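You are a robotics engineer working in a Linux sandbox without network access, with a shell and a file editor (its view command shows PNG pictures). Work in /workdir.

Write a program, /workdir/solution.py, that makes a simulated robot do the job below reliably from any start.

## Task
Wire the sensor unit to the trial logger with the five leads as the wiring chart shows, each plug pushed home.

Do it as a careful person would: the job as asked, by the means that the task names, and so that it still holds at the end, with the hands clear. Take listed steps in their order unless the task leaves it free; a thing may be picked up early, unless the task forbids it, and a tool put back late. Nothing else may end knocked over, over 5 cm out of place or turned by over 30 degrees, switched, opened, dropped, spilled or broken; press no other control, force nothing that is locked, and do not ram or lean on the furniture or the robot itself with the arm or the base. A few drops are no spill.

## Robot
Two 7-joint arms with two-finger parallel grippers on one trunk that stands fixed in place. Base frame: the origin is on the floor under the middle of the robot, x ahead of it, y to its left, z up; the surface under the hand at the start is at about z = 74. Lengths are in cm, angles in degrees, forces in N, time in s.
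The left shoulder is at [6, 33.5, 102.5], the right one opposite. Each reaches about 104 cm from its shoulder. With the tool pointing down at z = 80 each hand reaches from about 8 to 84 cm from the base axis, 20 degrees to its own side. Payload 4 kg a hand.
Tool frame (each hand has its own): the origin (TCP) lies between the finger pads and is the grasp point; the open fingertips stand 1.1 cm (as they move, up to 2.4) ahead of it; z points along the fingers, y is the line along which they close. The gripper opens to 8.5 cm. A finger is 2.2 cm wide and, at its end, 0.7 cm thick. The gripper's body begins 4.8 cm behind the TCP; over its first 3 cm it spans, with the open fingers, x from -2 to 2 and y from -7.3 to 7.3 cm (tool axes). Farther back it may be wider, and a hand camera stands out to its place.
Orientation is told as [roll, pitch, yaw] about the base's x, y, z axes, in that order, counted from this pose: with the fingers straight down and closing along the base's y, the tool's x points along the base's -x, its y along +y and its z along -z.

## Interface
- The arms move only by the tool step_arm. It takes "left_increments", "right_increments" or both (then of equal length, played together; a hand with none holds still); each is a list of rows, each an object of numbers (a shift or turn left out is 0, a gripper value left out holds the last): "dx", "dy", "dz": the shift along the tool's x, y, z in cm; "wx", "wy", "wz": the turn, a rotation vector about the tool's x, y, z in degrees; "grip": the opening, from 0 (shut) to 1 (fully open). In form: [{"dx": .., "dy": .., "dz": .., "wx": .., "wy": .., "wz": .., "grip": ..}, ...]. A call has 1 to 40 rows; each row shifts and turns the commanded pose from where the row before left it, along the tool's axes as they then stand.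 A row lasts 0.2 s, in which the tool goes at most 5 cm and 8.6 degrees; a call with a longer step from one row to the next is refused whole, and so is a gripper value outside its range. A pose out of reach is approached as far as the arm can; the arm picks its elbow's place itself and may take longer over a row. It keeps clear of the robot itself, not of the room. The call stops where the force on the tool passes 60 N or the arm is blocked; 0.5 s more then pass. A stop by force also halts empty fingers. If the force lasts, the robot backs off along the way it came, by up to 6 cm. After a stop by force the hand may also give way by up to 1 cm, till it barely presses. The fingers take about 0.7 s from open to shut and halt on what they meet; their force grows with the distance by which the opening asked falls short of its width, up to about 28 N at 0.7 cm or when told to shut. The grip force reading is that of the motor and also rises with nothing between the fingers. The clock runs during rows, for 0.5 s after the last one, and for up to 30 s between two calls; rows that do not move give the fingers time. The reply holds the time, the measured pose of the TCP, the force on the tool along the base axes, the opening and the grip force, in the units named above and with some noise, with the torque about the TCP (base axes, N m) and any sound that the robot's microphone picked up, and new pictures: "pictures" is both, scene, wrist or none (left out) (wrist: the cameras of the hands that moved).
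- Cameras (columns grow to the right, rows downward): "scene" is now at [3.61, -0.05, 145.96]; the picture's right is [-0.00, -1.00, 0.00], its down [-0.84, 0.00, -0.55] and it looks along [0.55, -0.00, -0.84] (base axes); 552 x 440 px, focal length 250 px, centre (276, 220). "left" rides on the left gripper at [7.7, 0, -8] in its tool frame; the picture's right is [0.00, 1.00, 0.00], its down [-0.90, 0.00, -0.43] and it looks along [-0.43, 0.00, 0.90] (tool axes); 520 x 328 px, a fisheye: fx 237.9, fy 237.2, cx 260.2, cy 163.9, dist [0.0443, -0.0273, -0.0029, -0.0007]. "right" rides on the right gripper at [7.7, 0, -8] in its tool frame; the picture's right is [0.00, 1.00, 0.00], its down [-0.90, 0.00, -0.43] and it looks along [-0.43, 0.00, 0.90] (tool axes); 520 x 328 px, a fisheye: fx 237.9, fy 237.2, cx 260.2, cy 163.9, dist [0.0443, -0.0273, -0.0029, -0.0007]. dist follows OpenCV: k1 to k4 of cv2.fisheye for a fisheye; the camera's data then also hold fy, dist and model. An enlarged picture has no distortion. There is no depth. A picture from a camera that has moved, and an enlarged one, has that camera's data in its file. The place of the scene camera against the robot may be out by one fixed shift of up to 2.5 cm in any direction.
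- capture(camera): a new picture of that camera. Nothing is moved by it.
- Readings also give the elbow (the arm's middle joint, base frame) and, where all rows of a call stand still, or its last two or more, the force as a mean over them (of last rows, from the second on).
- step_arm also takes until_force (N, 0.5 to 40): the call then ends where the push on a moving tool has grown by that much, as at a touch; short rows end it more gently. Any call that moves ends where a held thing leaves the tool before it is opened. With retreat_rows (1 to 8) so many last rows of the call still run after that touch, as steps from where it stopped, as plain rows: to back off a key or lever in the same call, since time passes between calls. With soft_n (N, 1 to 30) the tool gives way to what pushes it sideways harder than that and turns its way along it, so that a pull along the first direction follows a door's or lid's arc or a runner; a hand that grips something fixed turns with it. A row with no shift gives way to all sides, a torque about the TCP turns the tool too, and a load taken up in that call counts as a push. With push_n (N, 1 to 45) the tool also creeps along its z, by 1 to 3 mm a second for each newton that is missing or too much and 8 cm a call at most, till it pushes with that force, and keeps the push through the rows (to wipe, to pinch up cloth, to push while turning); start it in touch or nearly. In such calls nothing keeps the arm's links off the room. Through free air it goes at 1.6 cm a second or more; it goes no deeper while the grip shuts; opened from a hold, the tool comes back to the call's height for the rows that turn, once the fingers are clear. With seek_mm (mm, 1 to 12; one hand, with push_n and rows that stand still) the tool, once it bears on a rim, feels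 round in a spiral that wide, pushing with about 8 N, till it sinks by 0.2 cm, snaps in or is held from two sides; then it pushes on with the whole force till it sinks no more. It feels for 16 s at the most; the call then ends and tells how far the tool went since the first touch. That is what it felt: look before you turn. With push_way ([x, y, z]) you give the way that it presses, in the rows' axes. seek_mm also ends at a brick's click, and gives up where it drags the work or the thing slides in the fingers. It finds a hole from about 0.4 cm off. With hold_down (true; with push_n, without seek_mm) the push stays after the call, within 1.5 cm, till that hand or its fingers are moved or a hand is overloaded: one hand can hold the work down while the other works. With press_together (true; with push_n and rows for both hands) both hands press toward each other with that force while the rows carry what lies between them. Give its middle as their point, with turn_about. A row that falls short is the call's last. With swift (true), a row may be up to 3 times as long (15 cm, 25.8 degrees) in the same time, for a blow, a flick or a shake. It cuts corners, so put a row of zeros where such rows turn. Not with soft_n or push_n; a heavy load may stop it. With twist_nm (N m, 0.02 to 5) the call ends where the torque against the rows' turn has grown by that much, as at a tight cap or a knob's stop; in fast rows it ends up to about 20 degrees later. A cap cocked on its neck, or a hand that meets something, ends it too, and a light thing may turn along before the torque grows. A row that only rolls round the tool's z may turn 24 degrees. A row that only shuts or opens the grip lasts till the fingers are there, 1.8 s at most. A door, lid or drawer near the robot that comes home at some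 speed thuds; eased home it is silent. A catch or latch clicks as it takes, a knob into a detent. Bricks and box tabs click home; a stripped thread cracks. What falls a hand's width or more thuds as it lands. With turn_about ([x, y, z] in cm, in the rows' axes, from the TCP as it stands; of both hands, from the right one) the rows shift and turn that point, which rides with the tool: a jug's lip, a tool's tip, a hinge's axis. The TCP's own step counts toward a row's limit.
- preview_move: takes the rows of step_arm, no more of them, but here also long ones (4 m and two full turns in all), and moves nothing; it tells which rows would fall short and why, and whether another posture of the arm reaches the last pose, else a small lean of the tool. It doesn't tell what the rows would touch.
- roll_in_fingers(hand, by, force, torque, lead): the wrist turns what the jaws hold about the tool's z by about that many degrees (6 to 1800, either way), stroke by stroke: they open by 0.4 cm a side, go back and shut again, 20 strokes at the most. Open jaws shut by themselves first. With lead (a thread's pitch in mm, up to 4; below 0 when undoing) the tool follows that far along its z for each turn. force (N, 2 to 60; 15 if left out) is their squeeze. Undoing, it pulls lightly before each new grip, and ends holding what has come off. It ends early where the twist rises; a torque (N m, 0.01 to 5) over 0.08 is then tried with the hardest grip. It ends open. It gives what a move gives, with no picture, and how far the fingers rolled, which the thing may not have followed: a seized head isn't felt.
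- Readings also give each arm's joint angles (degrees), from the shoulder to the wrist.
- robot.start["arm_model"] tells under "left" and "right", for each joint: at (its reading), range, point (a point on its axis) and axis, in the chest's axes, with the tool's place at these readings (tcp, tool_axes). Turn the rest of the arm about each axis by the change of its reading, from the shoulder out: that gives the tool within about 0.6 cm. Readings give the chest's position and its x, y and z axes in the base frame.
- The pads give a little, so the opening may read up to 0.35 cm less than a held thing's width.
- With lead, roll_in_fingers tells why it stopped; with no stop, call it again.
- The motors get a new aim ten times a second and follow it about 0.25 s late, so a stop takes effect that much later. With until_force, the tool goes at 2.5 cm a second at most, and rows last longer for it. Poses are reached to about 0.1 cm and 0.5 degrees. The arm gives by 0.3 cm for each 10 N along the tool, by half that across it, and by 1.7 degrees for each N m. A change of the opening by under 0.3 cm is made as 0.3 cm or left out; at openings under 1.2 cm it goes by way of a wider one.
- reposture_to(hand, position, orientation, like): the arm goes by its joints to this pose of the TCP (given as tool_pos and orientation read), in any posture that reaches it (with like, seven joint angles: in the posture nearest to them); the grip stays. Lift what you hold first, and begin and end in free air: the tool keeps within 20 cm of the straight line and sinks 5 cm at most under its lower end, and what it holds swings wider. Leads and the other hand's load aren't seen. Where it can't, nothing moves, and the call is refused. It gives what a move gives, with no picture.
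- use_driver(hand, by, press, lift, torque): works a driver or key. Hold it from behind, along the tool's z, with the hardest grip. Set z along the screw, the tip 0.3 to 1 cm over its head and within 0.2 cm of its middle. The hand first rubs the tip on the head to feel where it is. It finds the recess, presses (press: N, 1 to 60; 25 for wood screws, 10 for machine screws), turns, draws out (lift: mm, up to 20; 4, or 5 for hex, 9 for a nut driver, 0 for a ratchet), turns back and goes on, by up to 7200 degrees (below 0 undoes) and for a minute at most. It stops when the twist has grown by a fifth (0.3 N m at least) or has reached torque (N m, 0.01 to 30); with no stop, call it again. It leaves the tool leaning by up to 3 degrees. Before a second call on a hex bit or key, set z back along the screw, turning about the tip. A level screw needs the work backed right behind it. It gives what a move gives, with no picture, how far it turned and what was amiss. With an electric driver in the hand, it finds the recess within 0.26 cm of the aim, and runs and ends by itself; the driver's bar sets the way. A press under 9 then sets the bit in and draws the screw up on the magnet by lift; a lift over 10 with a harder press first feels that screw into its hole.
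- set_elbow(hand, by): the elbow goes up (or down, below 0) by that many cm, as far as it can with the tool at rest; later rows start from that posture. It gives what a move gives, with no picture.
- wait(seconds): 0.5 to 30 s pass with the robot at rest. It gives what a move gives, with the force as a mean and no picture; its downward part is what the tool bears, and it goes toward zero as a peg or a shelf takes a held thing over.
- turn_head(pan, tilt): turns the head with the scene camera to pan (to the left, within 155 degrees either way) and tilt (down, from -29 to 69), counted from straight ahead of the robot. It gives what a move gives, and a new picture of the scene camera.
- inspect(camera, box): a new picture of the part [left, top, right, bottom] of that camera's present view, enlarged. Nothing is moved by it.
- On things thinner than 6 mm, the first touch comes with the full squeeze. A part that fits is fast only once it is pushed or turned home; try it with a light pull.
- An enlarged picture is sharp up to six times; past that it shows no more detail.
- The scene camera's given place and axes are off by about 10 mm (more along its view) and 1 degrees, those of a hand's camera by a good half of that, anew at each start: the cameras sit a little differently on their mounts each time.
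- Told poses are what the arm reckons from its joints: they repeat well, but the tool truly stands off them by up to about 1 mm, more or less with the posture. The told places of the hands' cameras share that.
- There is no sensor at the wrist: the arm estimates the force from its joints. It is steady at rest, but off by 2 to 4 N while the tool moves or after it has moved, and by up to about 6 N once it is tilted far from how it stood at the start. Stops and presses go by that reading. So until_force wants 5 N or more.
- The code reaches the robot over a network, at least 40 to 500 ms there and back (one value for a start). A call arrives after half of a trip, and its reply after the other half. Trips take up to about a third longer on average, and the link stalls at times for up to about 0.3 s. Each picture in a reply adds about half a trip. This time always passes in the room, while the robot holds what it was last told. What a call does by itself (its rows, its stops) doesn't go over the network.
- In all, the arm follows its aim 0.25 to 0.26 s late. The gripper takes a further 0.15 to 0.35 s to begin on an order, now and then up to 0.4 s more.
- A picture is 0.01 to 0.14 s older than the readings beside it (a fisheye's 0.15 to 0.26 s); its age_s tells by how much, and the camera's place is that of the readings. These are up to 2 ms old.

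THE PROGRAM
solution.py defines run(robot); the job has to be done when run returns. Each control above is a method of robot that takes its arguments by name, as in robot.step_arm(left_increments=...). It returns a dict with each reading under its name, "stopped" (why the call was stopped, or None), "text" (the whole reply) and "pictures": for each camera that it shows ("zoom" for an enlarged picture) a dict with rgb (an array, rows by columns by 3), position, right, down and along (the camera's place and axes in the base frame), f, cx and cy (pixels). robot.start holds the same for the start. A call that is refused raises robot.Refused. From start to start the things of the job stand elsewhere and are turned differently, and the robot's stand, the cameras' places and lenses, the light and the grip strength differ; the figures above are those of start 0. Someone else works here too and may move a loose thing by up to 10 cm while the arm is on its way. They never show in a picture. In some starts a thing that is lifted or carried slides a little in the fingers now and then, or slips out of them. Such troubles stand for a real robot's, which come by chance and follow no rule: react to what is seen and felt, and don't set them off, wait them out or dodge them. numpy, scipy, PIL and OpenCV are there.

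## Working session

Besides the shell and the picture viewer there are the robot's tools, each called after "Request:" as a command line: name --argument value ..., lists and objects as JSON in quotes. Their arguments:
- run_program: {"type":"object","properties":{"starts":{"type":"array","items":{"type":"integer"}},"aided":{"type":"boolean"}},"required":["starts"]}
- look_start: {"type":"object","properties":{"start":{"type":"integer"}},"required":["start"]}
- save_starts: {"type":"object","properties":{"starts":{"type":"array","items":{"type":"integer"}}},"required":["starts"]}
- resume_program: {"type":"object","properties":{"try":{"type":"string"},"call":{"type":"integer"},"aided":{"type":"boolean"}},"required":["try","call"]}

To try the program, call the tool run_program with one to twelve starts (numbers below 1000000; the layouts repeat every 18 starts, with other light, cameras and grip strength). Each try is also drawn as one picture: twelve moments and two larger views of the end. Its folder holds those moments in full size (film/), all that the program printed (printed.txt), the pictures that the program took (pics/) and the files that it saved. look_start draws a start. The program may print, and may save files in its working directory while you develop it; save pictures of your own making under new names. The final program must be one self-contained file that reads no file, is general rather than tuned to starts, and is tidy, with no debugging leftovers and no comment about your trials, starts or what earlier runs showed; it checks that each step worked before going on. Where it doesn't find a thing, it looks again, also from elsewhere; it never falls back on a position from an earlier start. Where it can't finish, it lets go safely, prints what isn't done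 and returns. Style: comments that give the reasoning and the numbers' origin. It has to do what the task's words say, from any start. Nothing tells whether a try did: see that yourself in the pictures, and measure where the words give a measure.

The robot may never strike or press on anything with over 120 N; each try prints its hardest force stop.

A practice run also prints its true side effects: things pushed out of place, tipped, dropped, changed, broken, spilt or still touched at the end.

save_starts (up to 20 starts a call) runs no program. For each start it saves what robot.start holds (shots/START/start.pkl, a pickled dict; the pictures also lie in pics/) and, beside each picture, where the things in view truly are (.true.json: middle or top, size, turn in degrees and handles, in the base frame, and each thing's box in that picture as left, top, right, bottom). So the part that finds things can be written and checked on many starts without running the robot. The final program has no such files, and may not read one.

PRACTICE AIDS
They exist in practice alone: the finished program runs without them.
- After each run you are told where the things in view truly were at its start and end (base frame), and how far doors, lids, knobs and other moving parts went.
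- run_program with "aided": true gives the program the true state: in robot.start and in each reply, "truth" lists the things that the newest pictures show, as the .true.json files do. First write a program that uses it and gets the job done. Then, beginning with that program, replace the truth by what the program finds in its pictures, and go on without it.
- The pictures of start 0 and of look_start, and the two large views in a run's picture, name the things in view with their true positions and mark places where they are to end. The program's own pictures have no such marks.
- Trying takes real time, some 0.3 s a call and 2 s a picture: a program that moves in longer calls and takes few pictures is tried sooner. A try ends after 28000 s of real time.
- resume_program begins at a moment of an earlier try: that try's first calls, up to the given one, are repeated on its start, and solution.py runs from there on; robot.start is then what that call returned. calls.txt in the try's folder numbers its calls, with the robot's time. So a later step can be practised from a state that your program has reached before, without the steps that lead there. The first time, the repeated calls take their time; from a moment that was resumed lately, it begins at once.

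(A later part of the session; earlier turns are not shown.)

Request:
run_program --starts '[0,1,12,15]' --aided true

```text
start 0: the program ran to its end; ended at 173 s after 84 calls; force stops 0; side effects: none; picture: runs/014_start0/film.png
truly, at the start (base frame, cm): red lead middle [47.8, -4.7, 74.3]; red plug middle [54.2, 19.1, 74.7], turned 151.0 degrees; red plug middle [45.8, -29.5, 74.7], turned -3.0 degrees; blue lead middle [55.8, -4.4, 74.3]; blue plug middle [60.9, 19.9, 74.7], turned 169.0 degrees; blue plug middle [51.1, -28.8, 74.7], turned -11.0 degrees; yellow lead middle [46.7, 15.3, 74.3]; yellow plug middle [51.2, 39.6, 74.7], turned 169.0 degrees; yellow plug middle [42.9, -9.2, 74.7], turned -8.0 degrees; green lead middle [56.7, 8.0, 74.4]; green plug middle [55.6, 32.9, 74.7], turned -177.0 degrees; green plug middle [59.3, -16.7, 74.7], turned 8.0 degrees; white lead middle [48.0, 6.0, 74.5]; white plug middle [46.9, 30.4, 74.7], turned -175.0 degrees; white plug middle [44.1, -18.3, 74.7], turned -10.0 degrees; sensor unit middle [71.6, 17.1, 76.4], turned -92.0 degrees
truly, at the end (base frame, cm): red lead middle [47.8, -4.7, 74.3]; red plug middle [54.2, 19.1, 74.7], turned 151.0 degrees; red plug middle [45.8, -29.5, 74.7], turned -3.0 degrees; blue lead middle [55.8, -4.4, 74.3]; blue plug middle [60.9, 19.9, 74.7], turned 169.0 degrees; blue plug middle [51.1, -28.8, 74.7], turned -11.0 degrees; yellow lead middle [46.7, 15.3, 74.3]; yellow plug middle [51.2, 39.7, 74.7], turned 169.0 degrees; yellow plug middle [42.9, -9.2, 74.7], turned -8.0 degrees; green lead middle [69.7, 4.5, 78.2]; green plug middle [71.5, 13.1, 79.4], turned -11.0 degrees; green plug middle [58.0, -11.4, 74.7], turned -12.0 degrees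; white lead middle [48.0, 6.0, 74.5]; white plug middle [46.9, 30.4, 74.7], turned -175.0 degrees; white plug middle [44.1, -18.3, 74.7], turned -10.0 degrees
nothing to do

start 1: the program ran to its end; ended at 478 s after 243 calls; force stops 0; side effects: none; picture: runs/014_start1/film.png
truly, at the start (base frame, cm): red lead middle [36.3, -16.6, 74.3]; red plug middle [36.3, 8.3, 74.7], turned 179.0 degrees; red plug middle [36.3, -41.5, 74.7], turned 0.0 degrees; blue lead middle [46.5, -7.6, 74.3]; blue plug middle [45.8, 16.2, 74.7], turned 17.0 degrees; blue plug middle [47.3, -31.1, 74.7], turned -157.0 degrees; yellow lead middle [26.7, -13.4, 74.3]; yellow plug middle [28.0, 11.4, 74.7], turned 177.0 degrees; yellow plug middle [25.5, -38.3, 74.7], turned -2.0 degrees; green lead middle [45.2, 1.2, 74.4]; green plug middle [42.0, 25.9, 74.7], turned -173.0 degrees; green plug middle [48.5, -23.4, 74.7], turned 8.0 degrees; white lead middle [33.3, -5.8, 74.3]; white plug middle [32.7, 18.9, 74.7], turned 3.0 degrees; white plug middle [27.4, -29.5, 74.8], turned 136.0 degrees; sensor unit middle [56.0, 8.2, 76.4], turned -97.0 degrees
truly, at the end (base frame, cm): red lead middle [63.1, 0.6, 85.0]; red plug middle [57.4, -13.2, 79.4], turned 165.0 degrees; blue lead middle [46.5, -7.5, 74.3]; blue plug middle [45.9, 16.3, 74.7], turned -169.0 degrees; blue plug middle [47.4, -31.0, 74.7], turned -160.0 degrees; yellow lead middle [26.7, -13.4, 74.3]; yellow plug middle [28.0, 11.4, 74.7], turned 177.0 degrees; yellow plug middle [25.5, -38.3, 74.7], turned -2.0 degrees; green lead middle [53.2, -8.8, 81.6]; green plug middle [45.0, 12.3, 74.7], turned 1.0 degrees; green plug middle [56.9, -25.2, 79.4], turned 113.0 degrees; white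 lead middle [62.8, -6.0, 84.2]; white plug middle [57.2, -17.2, 79.4], turned 141.0 degrees
the left arm finds no way
nothing to do

start 12: the program ran to its end; ended at 81 s after 28 calls; force stops 0; side effects: none; picture: runs/014_start12/film.png
truly, at the start (base frame, cm): red lead middle [35.5, 10.5, 74.3]; red plug middle [37.0, 35.4, 74.7], turned 174.0 degrees; red plug middle [34.9, -14.4, 74.7], turned -1.0 degrees; blue lead middle [44.9, 18.6, 74.3]; blue plug middle [45.2, 43.5, 74.7], turned 179.0 degrees; blue plug middle [44.7, -6.3, 74.7], turned 0.0 degrees; yellow lead middle [33.3, 24.6, 74.3]; yellow plug middle [38.2, 49.0, 74.7], turned 168.0 degrees; yellow plug middle [28.5, 0.2, 74.7], turned -11.0 degrees; green lead middle [41.0, 9.6, 74.3]; green plug middle [42.5, 34.4, 74.7], turned 176.0 degrees; green plug middle [39.6, -15.3, 74.7], turned -3.0 degrees; white lead middle [28.4, 13.6, 74.3]; white plug middle [30.3, 38.4, 74.7], turned 175.0 degrees; white plug middle [26.6, -11.2, 74.7], turned -4.0 degrees; sensor unit middle [56.6, 26.7, 76.4], turned -94.0 degrees
truly, at the end (base frame, cm): red lead middle [35.5, 10.5, 74.3]; red plug middle [37.0, 35.4, 74.7], turned 174.0 degrees; red plug middle [34.9, -14.4, 74.7], turned -1.0 degrees; blue lead middle [44.9, 18.6, 74.3]; blue plug middle [45.2, 43.5, 74.7], turned 179.0 degrees; blue plug middle [44.7, -6.3, 74.7], turned 0.0 degrees; yellow lead middle [33.3, 24.6, 74.3]; yellow plug middle [38.2, 49.0, 74.7], turned 168.0 degrees; yellow plug middle [28.5, 0.2, 74.7], turned -11.0 degrees; green lead middle [41.0, 9.6, 74.3]; green plug middle [42.5, 34.4, 74.7], turned 176.0 degrees; green plug middle [39.6, -15.3, 74.7], turned -3.0 degrees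; white lead middle [28.4, 13.6, 74.3]; white plug middle [30.3, 38.4, 74.7], turned 175.0 degrees; white plug middle [26.6, -11.2, 74.7], turned -4.0 degrees; trial logger middle [56.5, 1.7, 76.4], turned -106.0 degrees
 ~^^^^^^^^^
  File "solution.py", line 1058, in calibrate_hand
    raise Trouble(f"the {arm.hand} hand saw too little of the sockets")
<run_path>.Trouble: the right hand saw too little of the sockets

start 15: the program ran to its end; ended at 799 s after 403 calls; force stops 0; side effects: none; picture: runs/014_start15/film.png
truly, at the start (base frame, cm): red lead middle [43.4, -16.3, 74.3]; red plug middle [42.8, 8.5, 74.7], turned -179.0 degrees; red plug middle [44.0, -41.2, 74.7], turned 2.0 degrees; blue lead middle [59.0, -14.7, 74.3]; blue plug middle [53.8, 9.7, 74.7], turned 13.0 degrees; blue plug middle [63.9, -39.1, 74.7], turned -170.0 degrees; yellow lead middle [29.9, -5.7, 74.3]; yellow plug middle [30.3, 19.2, 74.7], turned 179.0 degrees; yellow plug middle [29.5, -30.6, 74.7], turned 1.0 degrees; green lead middle [39.5, -14.8, 74.3]; green plug middle [40.7, 10.1, 74.7], turned 174.0 degrees; green plug middle [39.4, -39.7, 74.7], turned 0.0 degrees; white lead middle [37.0, 0.4, 74.3]; white plug middle [37.3, 25.2, 74.7], turned 177.0 degrees; white plug middle [30.3, -23.1, 74.8], turned 20.0 degrees; sensor unit middle [62.8, 6.9, 76.4], turned -89.0 degrees
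truly, at the end (base frame, cm): red lead middle [63.9, 0.6, 85.7]; red plug middle [62.7, 14.9, 79.4], turned -85.0 degrees; red plug middle [59.1, -14.3, 79.5], turned -180.0 degrees; blue lead middle [54.0, -21.0, 74.3]; blue plug middle [56.7, -0.6, 74.8], turned 33.0 degrees; blue plug middle [44.3, -17.4, 74.7], turned 32.0 degrees; yellow lead middle [66.4, -9.0, 86.8]; yellow plug middle [62.8, 6.9, 79.4], turned 3.0 degrees; yellow plug middle [59.0, -22.3, 79.5], turned 148.0 degrees; green lead middle [66.3, -13.0, 86.9]; green plug middle [62.9, 2.9, 79.4], turned 1.0 degrees; green plug middle [59.0, -26.3, 79.5], turned 128.0 degrees; white lead middle [68.1, -12.8, 85.2]; white plug middle [63.0, -1.1, 79.4], turned -1.0 degrees; white plug middle [59.1, -18.3, 79.5], turned 135.0 degrees
the fingers came down on something
the fingers came down on something
the fingers came down on something
nothing to do
```

```bash
cd /workdir && ls && wc -l src/*.py hooks.py && cat build.sh && cat hooks.py && python3 summ.py 014
```

```text
build.sh
dev.py
e1.py
exp_base.py
feas.py
hooks.py
iktest.py
kin.py
lib0.py
log.txt
mont.py
pic.py
pics
runs
shots
solution.py
src
start0
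summ.py
t_c2.py
t_c3.py
t_cal.py
t_chart.py
t_col.py
t_plan.py
t_plan2.py
t_plan3.py
t_plug.py
t_post.py
t_post2.py
t_ring.py
v
  222 src/p1_base.py
  129 src/p2_box.py
  126 src/p3_plug.py
   84 src/p4_chart.py
  227 src/p5_arm.py
  111 src/p6_bench.py
  517 src/p7_job.py
   73 hooks.py
 1489 total
#!/bin/bash
cd /workdir
cat src/p*.py > solution.py
[ "$1" = final ] || cat hooks.py "$@" >> solution.py
python3 -c "import ast;ast.parse(open('/workdir/solution.py').read())" && wc -l solution.py


# ======================= development hooks =======================
import time as _time, traceback as _tb, json as _json
_LOG = open("log.txt", "w")
def log(*a):
    print(*a, file=_LOG, flush=True)
def _f(v):
    if isinstance(v, Plug): return f"<{v.colour} {np.round(v.middle,2).tolist()} az{azimuth_of(v.axis):.1f} el{elevation_of(v.axis):.1f}>"
    if isinstance(v, Box): return f"<box {np.round(v.middle,2).tolist()} {v.yaw:.1f}>"
    if isinstance(v, Arm): return v.hand
    if isinstance(v, (Picture, Plan)): return "."
    if isinstance(v, np.ndarray): return str(np.round(v, 2).tolist() if v.size != 7 else np.round(v).astype(int).tolist()).replace(' ', '') if v.size < 8 else "arr"
    if isinstance(v, (list, tuple)): return "[" + " ".join(_f(x) for x in v[:12]) + "]"
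    if isinstance(v, dict) and any(isinstance(k, tuple) for k in v): return "{}"
    if isinstance(v, dict): return "{" + " ".join(f"{k}:{_f(x)}" for k, x in v.items()) + "}"
    if isinstance(v, (float, np.floating)): return f"{v:.2f}"
    return str(v)
class _Spy:
    def __init__(s, robot):
        s._r = robot; s.start = robot.start; s.Refused = robot.Refused; s.n = 0; s.p = 0; s.colour = "?"
    def __getattr__(s, name):
        def call(**k):
            try: r = getattr(s._r, name)(**k)
            except s.Refused as e:
                log("   REFUSED", name, e); raise
            s.n += 1
            s.p = s.p + len(r.get("pictures") or {})
            hand = k.get("hand") or next((h for h in SIDE if h + "_increments" in k), None)
            extra = [l for l in r["text"].split("\n") if l and not l.startswith(("left_", "right_", "chest", "head", "clock", "left j", "right j"))]
            if name == "preview_move": log(f"   #{s.n} preview {hand}", r["text"][:130].replace("\n", " "))
            elif hand:
                if k.get(hand + "_increments") != [{}] or len(k) > 1:
                    o = r[hand + "_orientation"]
                    log(f"   #{s.n} {name[:4]} t{r['clock']} {hand[0]} {r[hand+'_tool_pos']} o{o[1]},{o[2]} F{r[hand+'_contact_force']} w{r[hand+'_width']}/{r[hand+'_finger_force']} q{np.round(r[hand+'_joint angles']).astype(int).tolist()}".replace(", ", ","), " | ".join(extra)[:260])
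            else: log(f"   #{s.n} {name} {k.get('camera','')} pic{s.p}")
            for t in r.get("truth") or []:
                if "plug" in t["name"] and t["name"].startswith(getattr(s, "colour", "?")) and t["foot_top_z"][1] > 76 and hand and name != "preview_move" and k.get(hand + "_increments") != [{}]:
                    log("        true", t["centre"], "tilt", t.get("tilt"))
            return r
        return call
def _wrap(owner, name, before=False):
    f = owner[name] if isinstance(owner, dict) else getattr(owner, name)
    def g(*a, **k):
        if before: log(">>", name, _f([x for x in a if not isinstance(x, (Job, Table))]))
        try: r = f(*a, **k)
        except Trouble as e:
            log("!!", name, e); raise
        if r is not None or not before: log("  =", name, _f(r))
        return r
    if isinstance(owner, dict): owner[name] = g
    else: setattr(owner, name, g)
for _n in ("solve_sightings", "fit_plug", "read_chart", "measure_rise"): _wrap(globals(), _n)
for _n in ("crowding", "pinned"): _wrap(Table, _n)
for _n in [n for n, v in vars(Job).items() if callable(v) and not isinstance(v, staticmethod) and n not in ("__init__", "socket", "gap", "fits", "free_swing", "work", "ways_in", "table_from", "better_places", "refine_box", "measure_hold", "sight_plug")]: _wrap(Job, _n, True)
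_tb0 = track_box
def track_box(p, box, shift, turn):
    r = _tb0(p, box, shift, turn)
    if shift != 5 or turn != 4.5: log("  = track", _f(r))
    return r
_take = Job.take
def _take2(self, arm, p, plug, *a):
    self.robot.colour = plug.colour
    return _take(self, arm, p, plug, *a)
_wrap(Job, "measure_hold"); _wrap(Job, "refine_box")
Job.take = _take2
_run = run
def run(robot):
    t = _time.time()
    try: _run(_Spy(robot))
    except Exception:
        log(_tb.format_exc()); print(_tb.format_exc()[-200:])
    log("real", _time.time() - t)
014_start0 t=171 green0L40c62@91 r0.03 SHIFT-green@177 

014_start1 t=477 green0L50c67@90 REF@108 [plug_in the left arm finds no way@119] red1R40c120@137 r0.02 SHIFT-red@237 red0L50c110@281 r-0.02 white0L40c78@372 r-0.16 SHIFT-white@458 white1R50c100@501 r-0.01 green1R50c97@591 r0.01 

014_start12 t=79 [calibrate_hand the right hand saw too little of the sockets@59] CRASH <run_path>.Trouble: the right hand saw too little of the sockets 

014_start15 t=797 FREE_LEAD@88 SHIFT-blue@102 FREE_LEAD@134 SHIFT-blue@148 FREE_LEAD@187 white0L40c61@217 r-0.02 SHIFT-white@318 white1R50c77@362 r0.02 yellow0R50c102@457 r-0.02 yellow1R50c128@545 r-0.02 SHIFT-blue@652 [take the fingers came down on something@664] [shift the fingers came down on something@672] SHIFT-blue@705 [take the fingers came down on something@717] [shift the fingers came down on something@725] SHIFT-blue@780 [take the fingers came down on something@792] [shift the fingers came down on something@800] red1R40c106@818 r-0.00 SHIFT-red@912 red0L50c94@951 r-0.07 green0L40c81@1043 r-0.02 green1R50c123@1115 r-0.07 
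```

```bash
cd /workdir && cat src/p7*.py
```

```text
# ---------------------------------------------------------------------------
# Grips
# ---------------------------------------------------------------------------
# For plugging in, a lying plug is taken with the hand leaning along it. Turned upright, it then
# hangs clear of the gripper's body, is pushed largely along the fingers and is in full view of
# the hand's camera. Other leans than the first serve where the wrist or the elbow is at its end.
LEANS = {50.0: 0, 60.0: 8, 40.0: 15}               # degrees: cost
GRIP_DEPTH = 0.55         # of the fingers' lower corner under the plug's axis: 0.15 cm over the table
GRIP_MARGIN = 1.0         # of the fingers from the barrel's front, as it slips about 0.5 cm when pushed
PICK_OPENING, RELEASE_OPENING = 2.8, 2.2           # the latter clears plugs in the next sockets
CLOSE_UP = [160, 104, 360, 304]                    # the part of a hand picture round the held plug


def leaning_hold(colour, lean):
    """The plug in the tool frame, as it is meant to be held for plugging in."""
    axis = np.array([np.cos(np.radians(lean)), 0, np.sin(np.radians(lean))])
    ahead = GRIP_MARGIN + 2 * FINGER_HALF_WIDTH * axis[0] - BARREL_LENGTH / 2
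    return Plug(colour, [-FINGER_HALF_WIDTH, 0, FINGER_END] + GRIP_DEPTH * np.cross([0, 1, 0], axis) + ahead * axis, axis)


def square_hold(colour, sense):
    """For shifting a plug, it is held from straight above, with the fingertips over any cords."""
    return Plug(colour, [0, 0, FINGER_END - 0.3], [sense, 0, 0])


def pose_holding(held, plug):
    """The pose in which the held plug lies where `plug` does."""
    sense = np.sign(held.axis[0])
    lean = np.degrees(np.arctan(held.axis[2] / held.axis[0])) + sense * elevation_of(plug.axis)
    return pose_with(held.middle, plug.middle, azimuth_of(sense * plug.axis), lean)


def upright_pose(held, tip, turn):
    """The pose in which the held plug points straight down with its tip at that place."""
    return pose_with(held.at(TIP), tip, turn, np.degrees(np.arctan2(held.axis[2], held.axis[0])) - 90)


def way_down(grasp):
    """From high over a plug, by a pose from which the camera sees it ahead of the fingers."""
    return [shifted(grasp, 13 * UP), shifted(grasp, 7 * UP - 3 * heading(grasp[3])), grasp]


def way_in(held, socket, turn, back, lean):
    """From in front of a socket to just over it, and on to where the plug is home."""
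    front = upright_pose(held, socket + back * heading(turn) + 6 * UP, turn) + [0, 0, lean / 10, 0, lean]
    return [front, upright_pose(held, socket + 0.8 * UP, turn), upright_pose(held, socket - 4 * UP, turn)]


def travel_cost(start, goal):
    change = np.abs(goal - start)
    return 0.1 * change.max(-1) + 0.03 * change.sum(-1)


# ---------------------------------------------------------------------------
# The job
# ---------------------------------------------------------------------------
class Job:
    def __init__(self, robot):
        self.robot = robot
        self.arms = [Arm(robot, hand) for hand in SIDE]
        self.head = self.chart = self.table = None
        self.boxes = []                            # the sensor unit, then the logger
        self.height = TABLE_GUESS
        self.plugged = set()                       # (colour, box index)
        self.attempts = Counter()

    def socket(self, colour, which):
        return self.boxes[which].socket(self.chart[colour][which])

    # --- Moving about --------------------------------------------------------------------------
    def gap(self, points):
        """How far points keep from the boxes, and from the chart, which stands some 4 cm or more
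        behind them and is under 40 cm high."""
        if not self.boxes:
            return np.inf
        behind = np.min([box.local(points)[..., 1] for box in self.boxes], 0) - BOX_HALF_WIDTH
        aside = np.min([np.abs(box.local(points)[..., 0]) for box in self.boxes], 0) - 32
        chart = np.max([4 - behind, points[..., 2] - self.height - 40, aside], 0)
        return min(chart.min(), *(box.distance(points).min() for box in self.boxes))

    def fits(self, pose, opening, margin=0.25):
        return self.gap(pose[:3] + hand_shape(opening) @ tool_axes(*pose[3:]).T) > margin

    def free_swing(self, arm, start, goal):
        """Whether the hand stays well over the boxes and plugs on the way between two postures."""
        points = arm.linkage.sweep(start, goal, hand_shape(3.0))
        lowest = min(points[[0, -1], :, 2].min() - 2, self.height + 12)
        return points[..., 2].min() > lowest and self.gap(points) > 1

    def posture_for(self, arm, way):
        """The cost and the best posture to swing to, from which rows can go on along a way."""
        postures, cost = arm.linkage.postures(way)
        cost = cost + travel_cost(arm.posture, postures)
        for k in np.argsort(cost)[:20]:
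            if self.free_swing(arm, arm.posture, postures[k]):
                return cost[k], postures[k]
        return np.inf, None

    def rest(self, arm):
        """Up out of the cords' way and to the resting pose, if need be by way of a few rows."""
        for attempt in range(5):
            pose = arm.pose
            if pose[2] < self.height + 12:
                arm.move(np.r_[pose[:2], self.height + 14, pose[3:]])
            if attempt == 4 or self.free_swing(arm, arm.posture, REST_JOINTS):
                with suppress(Trouble):
                    return arm.swing(REST_JOINTS, arm.rest_pose)
            toward = arm.rest_pose - arm.pose
            toward[3] = wrap(toward[3])
            arm.move(arm.pose + np.clip(toward, [-15, -15, -2, -20, -20], [15, 15, 12, 20, 20]))

    # --- Getting to know the bench -------------------------------------------------------------
    def refine_box(self, which, pictures, mount):
        """Sets a box's pose by its rings, and returns which sockets were seen free."""
        sightings = [(picture, 0, index, pixel) for picture in pictures
                     for index, pixel in sight_rings(picture, self.boxes[which])]
        if sightings:
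            self.boxes[which], = solve_sightings(sightings, [self.boxes[which]], mount, np.zeros(6), [0.3, 0.3, 0.07, 1])[1]
        return {index for _, _, index, _ in sightings}

    def find_boxes(self):
        top = self.height + BOX_HEIGHT
        whole = self.head.enlarge(corners_of((40, 90), (-50, 50), (top,)))
        rows = find_rows(whole, Plan([65, 0, top], -90, (55, 30), 0.2))
        close = self.head.enlarge([box.corners(4) for _, box, _ in rows])
        rows = find_rows(close, Plan((rows[0][1].middle + rows[1][1].middle) / 2, -90, (36, 20), 0.15))
        if min(score for score, _, _ in rows) < 0.25 or rows[0][2] == rows[1][2]:
            raise Trouble("the two boxes were not found")
        self.boxes = [box for _, box, red in sorted(rows, key=lambda row: not row[2])]
        for which in (0, 1):
            self.refine_box(which, [close], self.head.mount)
            self.boxes[which].learn_print([close])

    def calibrate_hand(self, arm, which):
        """Looks at a box's rings from several sides. That gives both the box's pose and the true
        place of the hand's camera, which is told to only about 1 cm."""
        sightings = []
        guess = box = self.boxes[which]
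        for turn, lean, distance in ((90, 35, 25), (40, 30, 19), (110, 50, 19), (150, -5, 22), (185, -25, 18)):
            pose = viewing_pose(box.middle, arm.side * turn, lean, distance)
            _, posture = self.posture_for(arm, [pose, pose])
            if posture is None or not self.fits(pose, 4.0, 1.0):
                continue
            arm.swing(posture, pose)
            picture = arm.picture()
            # Until the camera's place is known, the box may seem nearer or farther than it is.
            seen, match = max((track_box([picture], box.moved(box.middle + rise * UP, box.yaw), 5, 4.5)
                               for rise in np.arange(-2, 2.1, 0.5)), key=lambda result: result[1])
            new = [(picture, 0, index, pixel) for index, pixel in sight_rings(picture, seen)]
            if match > 0.4 and len(new) >= 3:
                sightings += new
                arm.mount, (box,), miss = solve_sightings(
                    sightings, [guess], np.zeros(6), [0.6, 0.6, 0.9, 0.6, 0.6, 0.6], [3, 3, 0.2, 3])
                if miss > 0.6:
                    raise Trouble("a box moved while it was measured")
        if len(sightings) < 13:
            raise Trouble(f"the {arm.hand} hand saw too little of the sockets")
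        self.boxes[which] = box

    def calibrate_head(self):
        """Sets the head camera's place by the measured rings; returns the labels' shapes."""
        pictures = [self.head.enlarge(box.corners(2)) for box in self.boxes]
        sightings = [(picture, which, index, pixel) for which, picture in enumerate(pictures)
                     for index, pixel in sight_rings(picture, track_box([picture], self.boxes[which], 5, 4.5)[0])]
        if len(sightings) < 7:
            raise Trouble("the head saw too little of the sockets")
        mount, boxes, miss = solve_sightings(sightings, self.boxes, np.zeros(6), [1.5, 1.5, 2, 1, 1, 1], [0.08] * 3 + [0.2])
        if miss > 1 or max(np.linalg.norm(new.middle - old.middle) for new, old in zip(boxes, self.boxes)) > 0.5:
            raise Trouble("a box moved while it was measured")
        self.head.mount = mount
        for picture, box in zip(pictures, self.boxes):
            box.learn_print([picture.remounted(mount)])
        return [read_labels([picture.remounted(mount)], box) for picture, box in zip(pictures, self.boxes)]

    def study_chart(self, labels):
        middle = (self.boxes[0].middle + self.boxes[1].middle) / 2
        wide = self.head.enlarge(middle + corners_of((5, 30), (-40, 40), (0, 30)))
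        swatches = np.array(list(find_swatches(wide, self.table.colour, self.boxes).values()))
        # The words reach 0.8 swatch widths to the sides, and the white row may lie above or below.
        low, high = swatches.min((0, 1)), swatches.max((0, 1))
        margin = (high - low) * [0.9, 0.4]
        close = self.head.enlarge(wide.position + wide.rays(np.array([low - margin, high + margin])) * 100)
        self.chart = read_chart(close, find_swatches(close, self.table.colour, self.boxes), labels)

    def survey(self):
        self.find_boxes()
        for which, arm in enumerate(self.arms):
            arm.grip(FULL_OPENING)
            self.calibrate_hand(arm, which)
            self.rest(arm)
        # A box may stand on a cord, so one height alone does not tell the table's.
        self.height = float(np.median([box.middle[2] - BOX_HEIGHT for box in self.boxes] + [TABLE_GUESS]))
        labels = self.calibrate_head()
        self.look()
        self.study_chart(labels)

    def table_from(self, pictures, plan):
        return Table(pictures, plan, self.boxes, [self.socket(*end) for end in self.plugged])

    def look(self):
        """With both arms at rest: the boxes and the table anew, as anything may have been moved."""
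        far = max(box.middle[0] for box in self.boxes) + 14
        pictures = [self.head.enlarge(corners_of((27, far), band, (self.height,)))
                    for band in ((-18, 18), (16, 52), (-52, -16))]
        for which, box in enumerate(self.boxes):
            seen, match = track_box(pictures, box, 13, 36)
            if match > 0.35 and (np.linalg.norm(seen.middle - box.middle) > 0.6 or abs(seen.yaw - box.yaw) > 3):
                self.boxes[which] = track_box(pictures, seen, 1, 4.5)[0]
        plan = Plan([(far + 16) / 2, 0, self.height + BARREL_RADIUS], -90, (62, (far - 16) / 2), 0.125)
        self.table = self.table_from(pictures, plan)

    # --- Taking a plug -------------------------------------------------------------------------
    def sight_plug(self, arm, plug):
        """The plug's exact pose, from the hand over it."""
        picture = arm.picture()
        table = self.table_from([picture], Plan(plug.middle, 0, (9, 9), 0.08))
        near = [found for found in table.plugs(plug.colour, 0.6)
                if np.linalg.norm(found.middle - plug.middle) < 2.5 and found.axis @ plug.axis > 0.9]
        if not near:
            raise Trouble(f"the {plug.colour} plug is no longer there")
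        across = np.cross(UP, near[0].axis)
        plug, seen = fit_plug([picture], near[0], [0.25 * near[0].axis, 0.2 * across, 0.04 * UP], [4 * UP, across])
        if seen < 0.5:
            raise Trouble(f"the {plug.colour} plug does not lie flat")
        return Plug(plug.colour, plug.middle, plug.axis * [1, 1, 0])

    def take(self, arm, posture, held, plug, opening):
        """Closes the fingers on a plug, and returns the pose in which they did."""
        high, over, _ = way_down(pose_holding(held, plug))
        arm.swing(posture, high)
        arm.go(over, opening=5.5)
        grasp = pose_holding(held, self.sight_plug(arm, plug))
        arm.go(shifted(grasp, 3.5 * UP), shifted(grasp, 2.2 * UP), opening=opening)
        arm.move(grasp, stride=1.0, until_force=12)
        if arm.pose[2] > grasp[2] + 0.45:
            raise Trouble("the fingers came down on something")
        arm.grip(0)
        self.check_grip(arm, held)
        return grasp

    @staticmethod
    def check_grip(arm, held):
        if abs(arm.read("width") - 2 * BARREL_RADIUS) > 0.22:
            raise Trouble(f"the {held.colour} plug is not in the fingers")

    def measure_hold(self, arm, held, picture):
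        """The held plug in the tool frame. The pads let it turn and slide only in their own plane.
        Seen from one side, tilt and distance trade off, so it is first taken to have moved little."""
        self.check_grip(arm, held)
        plug, pad = arm.in_room(held), arm.axes[:, 1]
        up = np.cross(pad, plug.axis)
        (tight, seen), (loose, seen_loose) = (
            fit_plug([picture], plug, [along * plug.axis, lift * up, 0.15 * pad], [tilt * pad, 1.5 * up], pivot=-0.8)
            for along, lift, tilt in ((0.2, 0.01, 1.0), (0.6, 0.15, 10.0)))
        if max(seen, seen_loose) < 0.6:
            raise Trouble(f"the {held.colour} plug sits askew in the fingers")
        return arm.in_tool(loose if seen_loose > seen + 0.06 else tight)

    # --- Plugging in ---------------------------------------------------------------------------
    def ways_in(self, arm, held, which):
        """Postures in front of the plug's socket, as (cost, posture, settings for way_in). The hand
        comes square to the row, between its neighbours; it may turn further where none are in."""
        index = self.chart[held.colour][which]
        hemmed = any(abs(self.chart[colour][k] - index) == 1 for colour, k in self.plugged if k == which)
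        found = []
        for skew, (back, lean) in itertools.product((0, -10, 10) if hemmed else (0, -20, 20), ((9, 0), (7, 20))):
            settings = self.boxes[which].yaw - 90 + skew, back, lean
            postures, cost = arm.linkage.postures(way_in(held, self.socket(held.colour, which), *settings))
            found += [(c + abs(skew) * (0.5 + hemmed) + lean / 5, posture, settings) for c, posture in zip(cost, postures)]
        return found

    def plan_plugging(self, plug, which, ways, leans=tuple(LEANS), margin=0.25):
        """The best arm, hold and postures to bring a plug to its socket, or None. `ways` keeps
        the ways into that socket between calls."""
        plans = []
        for arm, lean in itertools.product(self.arms, leans):
            held = leaning_hold(plug.colour, lean)
            grasp = pose_holding(held, plug)
            if not self.fits(grasp, PICK_OPENING, margin):
                continue
            picks, pick_cost = arm.linkage.postures(way_down(grasp))
            if len(picks) and (arm, lean) not in ways:
                ways[arm, lean] = self.ways_in(arm, held, which)
            if len(picks) and ways[arm, lean]:
                put_cost, puts, settings = zip(*ways[arm, lean])
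                cost = (LEANS[lean] + (pick_cost + travel_cost(arm.posture, picks))[:, None] + np.array(put_cost)
                        + 2 * travel_cost(picks[:, None], np.array(puts)))
                for i, j in zip(*np.unravel_index(np.argsort(cost, None)[:30], cost.shape)):
                    if self.free_swing(arm, arm.posture, picks[i]) and self.free_swing(arm, picks[i], puts[j]):
                        plans.append((cost[i, j], arm, held, picks[i], puts[j], settings[j]))
                        break
        return min(plans, key=lambda plan: plan[0]) if plans else None

    def enter_socket(self, arm, held, which, settings):
        """From in front of the socket until the pin stands in it. Returns the hold and its depth."""
        colour, turn = held.colour, settings[0]
        self.check_grip(arm, held)
        picture = arm.picture()
        seen, match = track_box([picture], self.boxes[which], 12, 30)
        if match < 0.25:
            raise Trouble("the box is not where it was")
        self.boxes[which] = track_box([picture], seen, 1, 4.5)[0]
        self.refine_box(which, [picture], arm.mount)
        for _ in range(3):
            arm.go(upright_pose(held, self.socket(colour, which) + 0.9 * UP, turn))
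            close = arm.picture(CLOSE_UP)
            held = self.measure_hold(arm, held, close)
            self.refine_box(which, [picture, close], arm.mount)
            socket = self.socket(colour, which)
            arm.go(upright_pose(held, socket + 0.6 * UP, turn))
            # The pin goes in freely for 1 cm and then meets the socket's spring.
            arm.move(upright_pose(held, socket - 1.7 * UP, turn), stride=0.3, until_force=8)
            if socket[2] - arm.in_room(held).at(TIP)[2] < 0.6:
                arm.play([{}], push_n=10, seek_mm=5, push_way=(-UP @ arm.axes).tolist())
            depth = socket[2] - arm.in_room(held).at(TIP)[2]
            if depth >= 0.6:
                return held, depth
        raise Trouble(f"the {colour} plug did not find its socket")

    def push(self, arm, distance, turn, **options):
        """Straight down past the spring, which takes about 30 N, and eases off again. At that
        force the arm gives by 2 cm and the fingers would run forward by 0.5 cm."""
        arm.move(shifted(arm.pose, -(distance + 2.0) * UP + 0.5 * heading(turn)), stride=1.5, **options)
        for _ in range(3):
            force = arm.read("contact_force")[2]
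            if force > 8:
                arm.move(shifted(arm.pose, (force - 4) / 13 * (UP - 0.2 * heading(turn))))

    def let_go(self, arm, colour, which):
        """Opens, draws back and returns how far the plug stands above home."""
        arm.grip(RELEASE_OPENING)
        arm.move(shifted(arm.pose, -5 * arm.axes[:, 2]), stride=1.5)
        return measure_rise(arm.picture(CLOSE_UP), colour, self.socket(colour, which))

    def press_home(self, arm, colour, which, rise, turn):
        """Shuts the fingers round the sleeve and bears on the barrel's shoulder: no slip there."""
        shoulder = self.socket(colour, which) + (BARREL_LENGTH + rise + 0.3) * UP
        arm.go(pose_with([FINGER_HALF_WIDTH, 0, FINGER_END], shoulder, turn, arm.pose[4]), stride=1.5)
        arm.grip(0.5)
        self.push(arm, rise + 1.3, turn)

    def plug_in(self, plug, which, plan):
        _, arm, held, pick, put, settings = plan
        colour, grasp, carried = plug.colour, None, False
        try:
            grasp = self.take(arm, pick, held, plug, PICK_OPENING)
            arm.go(shifted(grasp, 4 * UP), stride=2.0)
            held = self.measure_hold(arm, held, arm.picture(CLOSE_UP))
            arm.go(way_down(grasp)[0])
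            carried = True
            arm.swing(put, way_in(held, self.socket(colour, which), *settings)[0])
            held, depth = self.enter_socket(arm, held, which, settings)
            self.push(arm, PIN_LENGTH - depth, settings[0])
            rise = self.let_go(arm, colour, which)
            for _ in range(2):
                if rise is not None and rise > 0.25:
                    self.press_home(arm, colour, which, rise, settings[0])
                    rise = self.let_go(arm, colour, which)
            if rise is not None:
                self.plugged.add((colour, which))
            arm.move(way_in(held, self.socket(colour, which), *settings)[0])
        except Trouble:
            if grasp is not None and arm.read("width") > 0.2:      # lay it back where it was
                with suppress(Trouble):
                    if carried:
                        arm.move(shifted(arm.pose, 3 * UP), way_in(held, self.socket(colour, which), *settings)[0])
                        arm.swing(pick, way_down(grasp)[0])
                    arm.move(shifted(grasp, 0.3 * UP), until_force=12)
            arm.grip(PICK_OPENING)
            raise
        finally:
            self.rest(arm)

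    # --- Shifting a plug that cannot be taken as it lies -----------------------------------------
    def plan_shift(self, plug, goal, arms):
        """The best arm, hold, posture and lift to move a plug to `goal`, or None."""
        plans = []
        for arm, sense in itertools.product(arms, (1, -1)):
            held = square_hold(plug.colour, sense)
            grasp, drop = pose_holding(held, plug), pose_holding(held, goal)
            drop[3] = grasp[3] + wrap(drop[3] - grasp[3])
            if self.fits(grasp, RELEASE_OPENING, 0.1):
                cost, posture = self.posture_for(arm, way_down(grasp) + [drop, shifted(drop, 13 * UP)])
                if posture is not None:
                    plans.append((cost, arm, held, posture))
        return min(plans, key=lambda plan: plan[0]) if plans else None

    def better_places(self, plug, which, anchor, reach):
        """Clear places near a plug from which it can be plugged in, handiest first. The cord comes
        from `anchor`; it must stay slack and nearly in line, or it would turn the plug back."""
        room, places = self.table.room(plug.colour), []
        for dx, dy, azimuth in itertools.product(range(-18, 19, 3), range(-18, 19, 3), range(0, 360, 15)):
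            place = Plug(plug.colour, np.r_[plug.middle[:2] + [dx, dy], self.height + BARREL_RADIUS], heading(azimuth))
            cord = (place.middle - anchor)[:2]
            bend = abs(wrap(azimuth - azimuth_of(cord)))
            if place.middle[0] > 28 and abs(place.middle[1]) < 48 and bend < 45 and np.linalg.norm(cord) < reach:
                places.append((np.hypot(dx, dy) + 0.15 * bend + 0.1 * abs(abs(wrap(azimuth)) - 90)
                               + 0.5 * max(0, reach - 6 - np.linalg.norm(cord)), place))
        ways, tried = {}, 0
        for _, place in sorted(places, key=lambda item: item[0]):
            if (np.all(self.table.along(room, place.at([-2, 0, 4])) > [3, 3, 1.2])
                    and self.gap(place.at([-2, TIP])) > 4
                    and self.fits(pose_holding(leaning_hold(plug.colour, 50.0), place), PICK_OPENING + 5)):
                plan = self.plan_plugging(place, which, ways, (50.0, 60.0))
                if plan and plan[0] < 90 + 3 * tried:
                    yield place
                tried += 1
                if tried > 40:
                    return

    def shift(self, plug, goal, plan):
        _, arm, held, posture = plan
        try:
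            grasp = self.take(arm, posture, held, plug, RELEASE_OPENING)
            drop = shifted(pose_holding(held, goal), 0.15 * UP)
            arm.move(shifted(grasp, 2.5 * UP), shifted(drop, 2.5 * UP), drop, stride=1.5)
        finally:
            arm.grip(3.5)
            self.rest(arm)

    def free_lead(self, plugs, which, spot):
        """Draws a cord out from under a box. The box would ride along on it, so the other hand
        presses on its rear edge, where that adds no weight on the cord."""
        box = self.boxes[which]
        for plug in sorted(plugs, key=lambda plug: np.linalg.norm(plug.middle - spot)):
            outward = np.sign(box.local(plug.middle)[0] - box.local(spot)[0])
            goal = Plug(plug.colour, plug.middle + 13 * heading(box.yaw - 90) - outward * heading(box.yaw), plug.axis)
            edge = box.point(np.clip(box.local(spot)[0] - 4 * outward, -7, 7), BOX_HALF_WIDTH - 0.8)
            holder, puller = self.arms if outward > 0 else self.arms[::-1]
            plan = self.plan_shift(plug, goal, [puller])
            for skew, lean in itertools.product((0, 30), (-20, -35)):
                touch = pose_with([FINGER_HALF_WIDTH, 0, FINGER_END + 0.05], edge, box.yaw - 90 + outward * -skew, lean)
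                _, posture = self.posture_for(holder, [shifted(touch, 9 * UP), touch])
                if plan and posture is not None:
                    try:
                        holder.grip(0)
                        holder.swing(posture, shifted(touch, 9 * UP))
                        holder.go(shifted(touch, 0.6 * UP))
                        holder.play([{}] * 5, push_n=22, hold_down=True, push_way=(-UP @ holder.axes).tolist())
                        self.shift(plug, goal, plan)
                    finally:
                        holder.move(shifted(holder.pose, 9 * UP))
                        self.rest(holder)
                    box.middle[2] = self.height + BOX_HEIGHT
                    return True
        return False

    # --- The order of work ---------------------------------------------------------------------
    def loose_ends(self):
        """For each loose plug, its cost, the plug, its box's index and the lead's other loose plug.
        A begun lead is finished first; then those on top go first, so that none is dragged along."""
        ends = []
        leftward = unit(self.boxes[0].middle - self.boxes[1].middle)
        for colour in COLOURS:
            free = [which for which in (0, 1) if (colour, which) not in self.plugged]
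            plugs = sorted(self.table.plugs(colour)[:len(free)], key=lambda plug: -plug.middle @ leftward) if free else []
            if len(plugs) == 2:
                covered = sum(min(length, 0.3) for length in self.table.covered(colour, self.table.trace(*plugs)).values())
                for which in free:
                    drag = np.linalg.norm(self.socket(colour, which) - plugs[1 - which].middle)
                    ends.append((100 + 200 * covered + drag / 2, plugs[which], which, plugs[1 - which]))
            elif plugs:
                which = min(free, key=lambda k: np.linalg.norm(self.socket(colour, k) - plugs[0].middle))
                ends.append((0 if len(free) == 1 else 300, plugs[0], which, None))
        return [(cost + 20 * self.attempts[plug.colour, which], plug, which, other) for cost, plug, which, other in ends]

    def step(self):
        """Does the next thing; returns False if there is nothing that can be done."""
        ends = self.loose_ends()
        for _, plug, which, other in ends:
            pinned = other and which == 0 and self.table.pinned(self.table.trace(plug, other))
            if pinned and self.attempts[plug.colour] < 3:
                self.attempts[plug.colour] += 1
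                if self.free_lead([plug, other], *pinned):
                    return True
        options = []
        for cost, plug, which, other in sorted(ends, key=lambda end: end[0]):
            if options and cost > min(option[0] for option in options):
                break
            plan = self.table.crowding(plug) < 0.08 and self.plan_plugging(plug, which, {})
            options.append((cost + (0 if plan and plan[0] < 130 else 25), plug, which, other, plan))
        for _, plug, which, other, plan in sorted(options, key=lambda option: option[0]):
            self.attempts[plug.colour, which] += 1
            if not (plan and plan[0] < 130):
                anchor, reach = (other.middle, 46) if other else (self.socket(plug.colour, 1 - which), 33)
                for goal in itertools.islice(self.better_places(plug, which, anchor, reach), 4):
                    shift = self.plan_shift(plug, goal, self.arms)
                    if shift:
                        self.shift(plug, goal, shift)
                        return True
            if plan:
                self.plug_in(plug, which, plan)
                return True
        return False

    def work(self):
        for arm in self.arms:
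            arm.move(np.r_[arm.rest_pose[0] - 6, arm.side * 45, arm.pose[2:]])
            self.rest(arm)
        self.head = Head(self.robot)
        self.survey()
        for _ in range(22):
            if len(self.plugged) == 10:
                break
            try:
                if not self.step():
                    print("nothing to do")
                    break
            except Trouble as trouble:
                print(trouble)
            self.look()


def run(robot):
    Job(robot).work()
```

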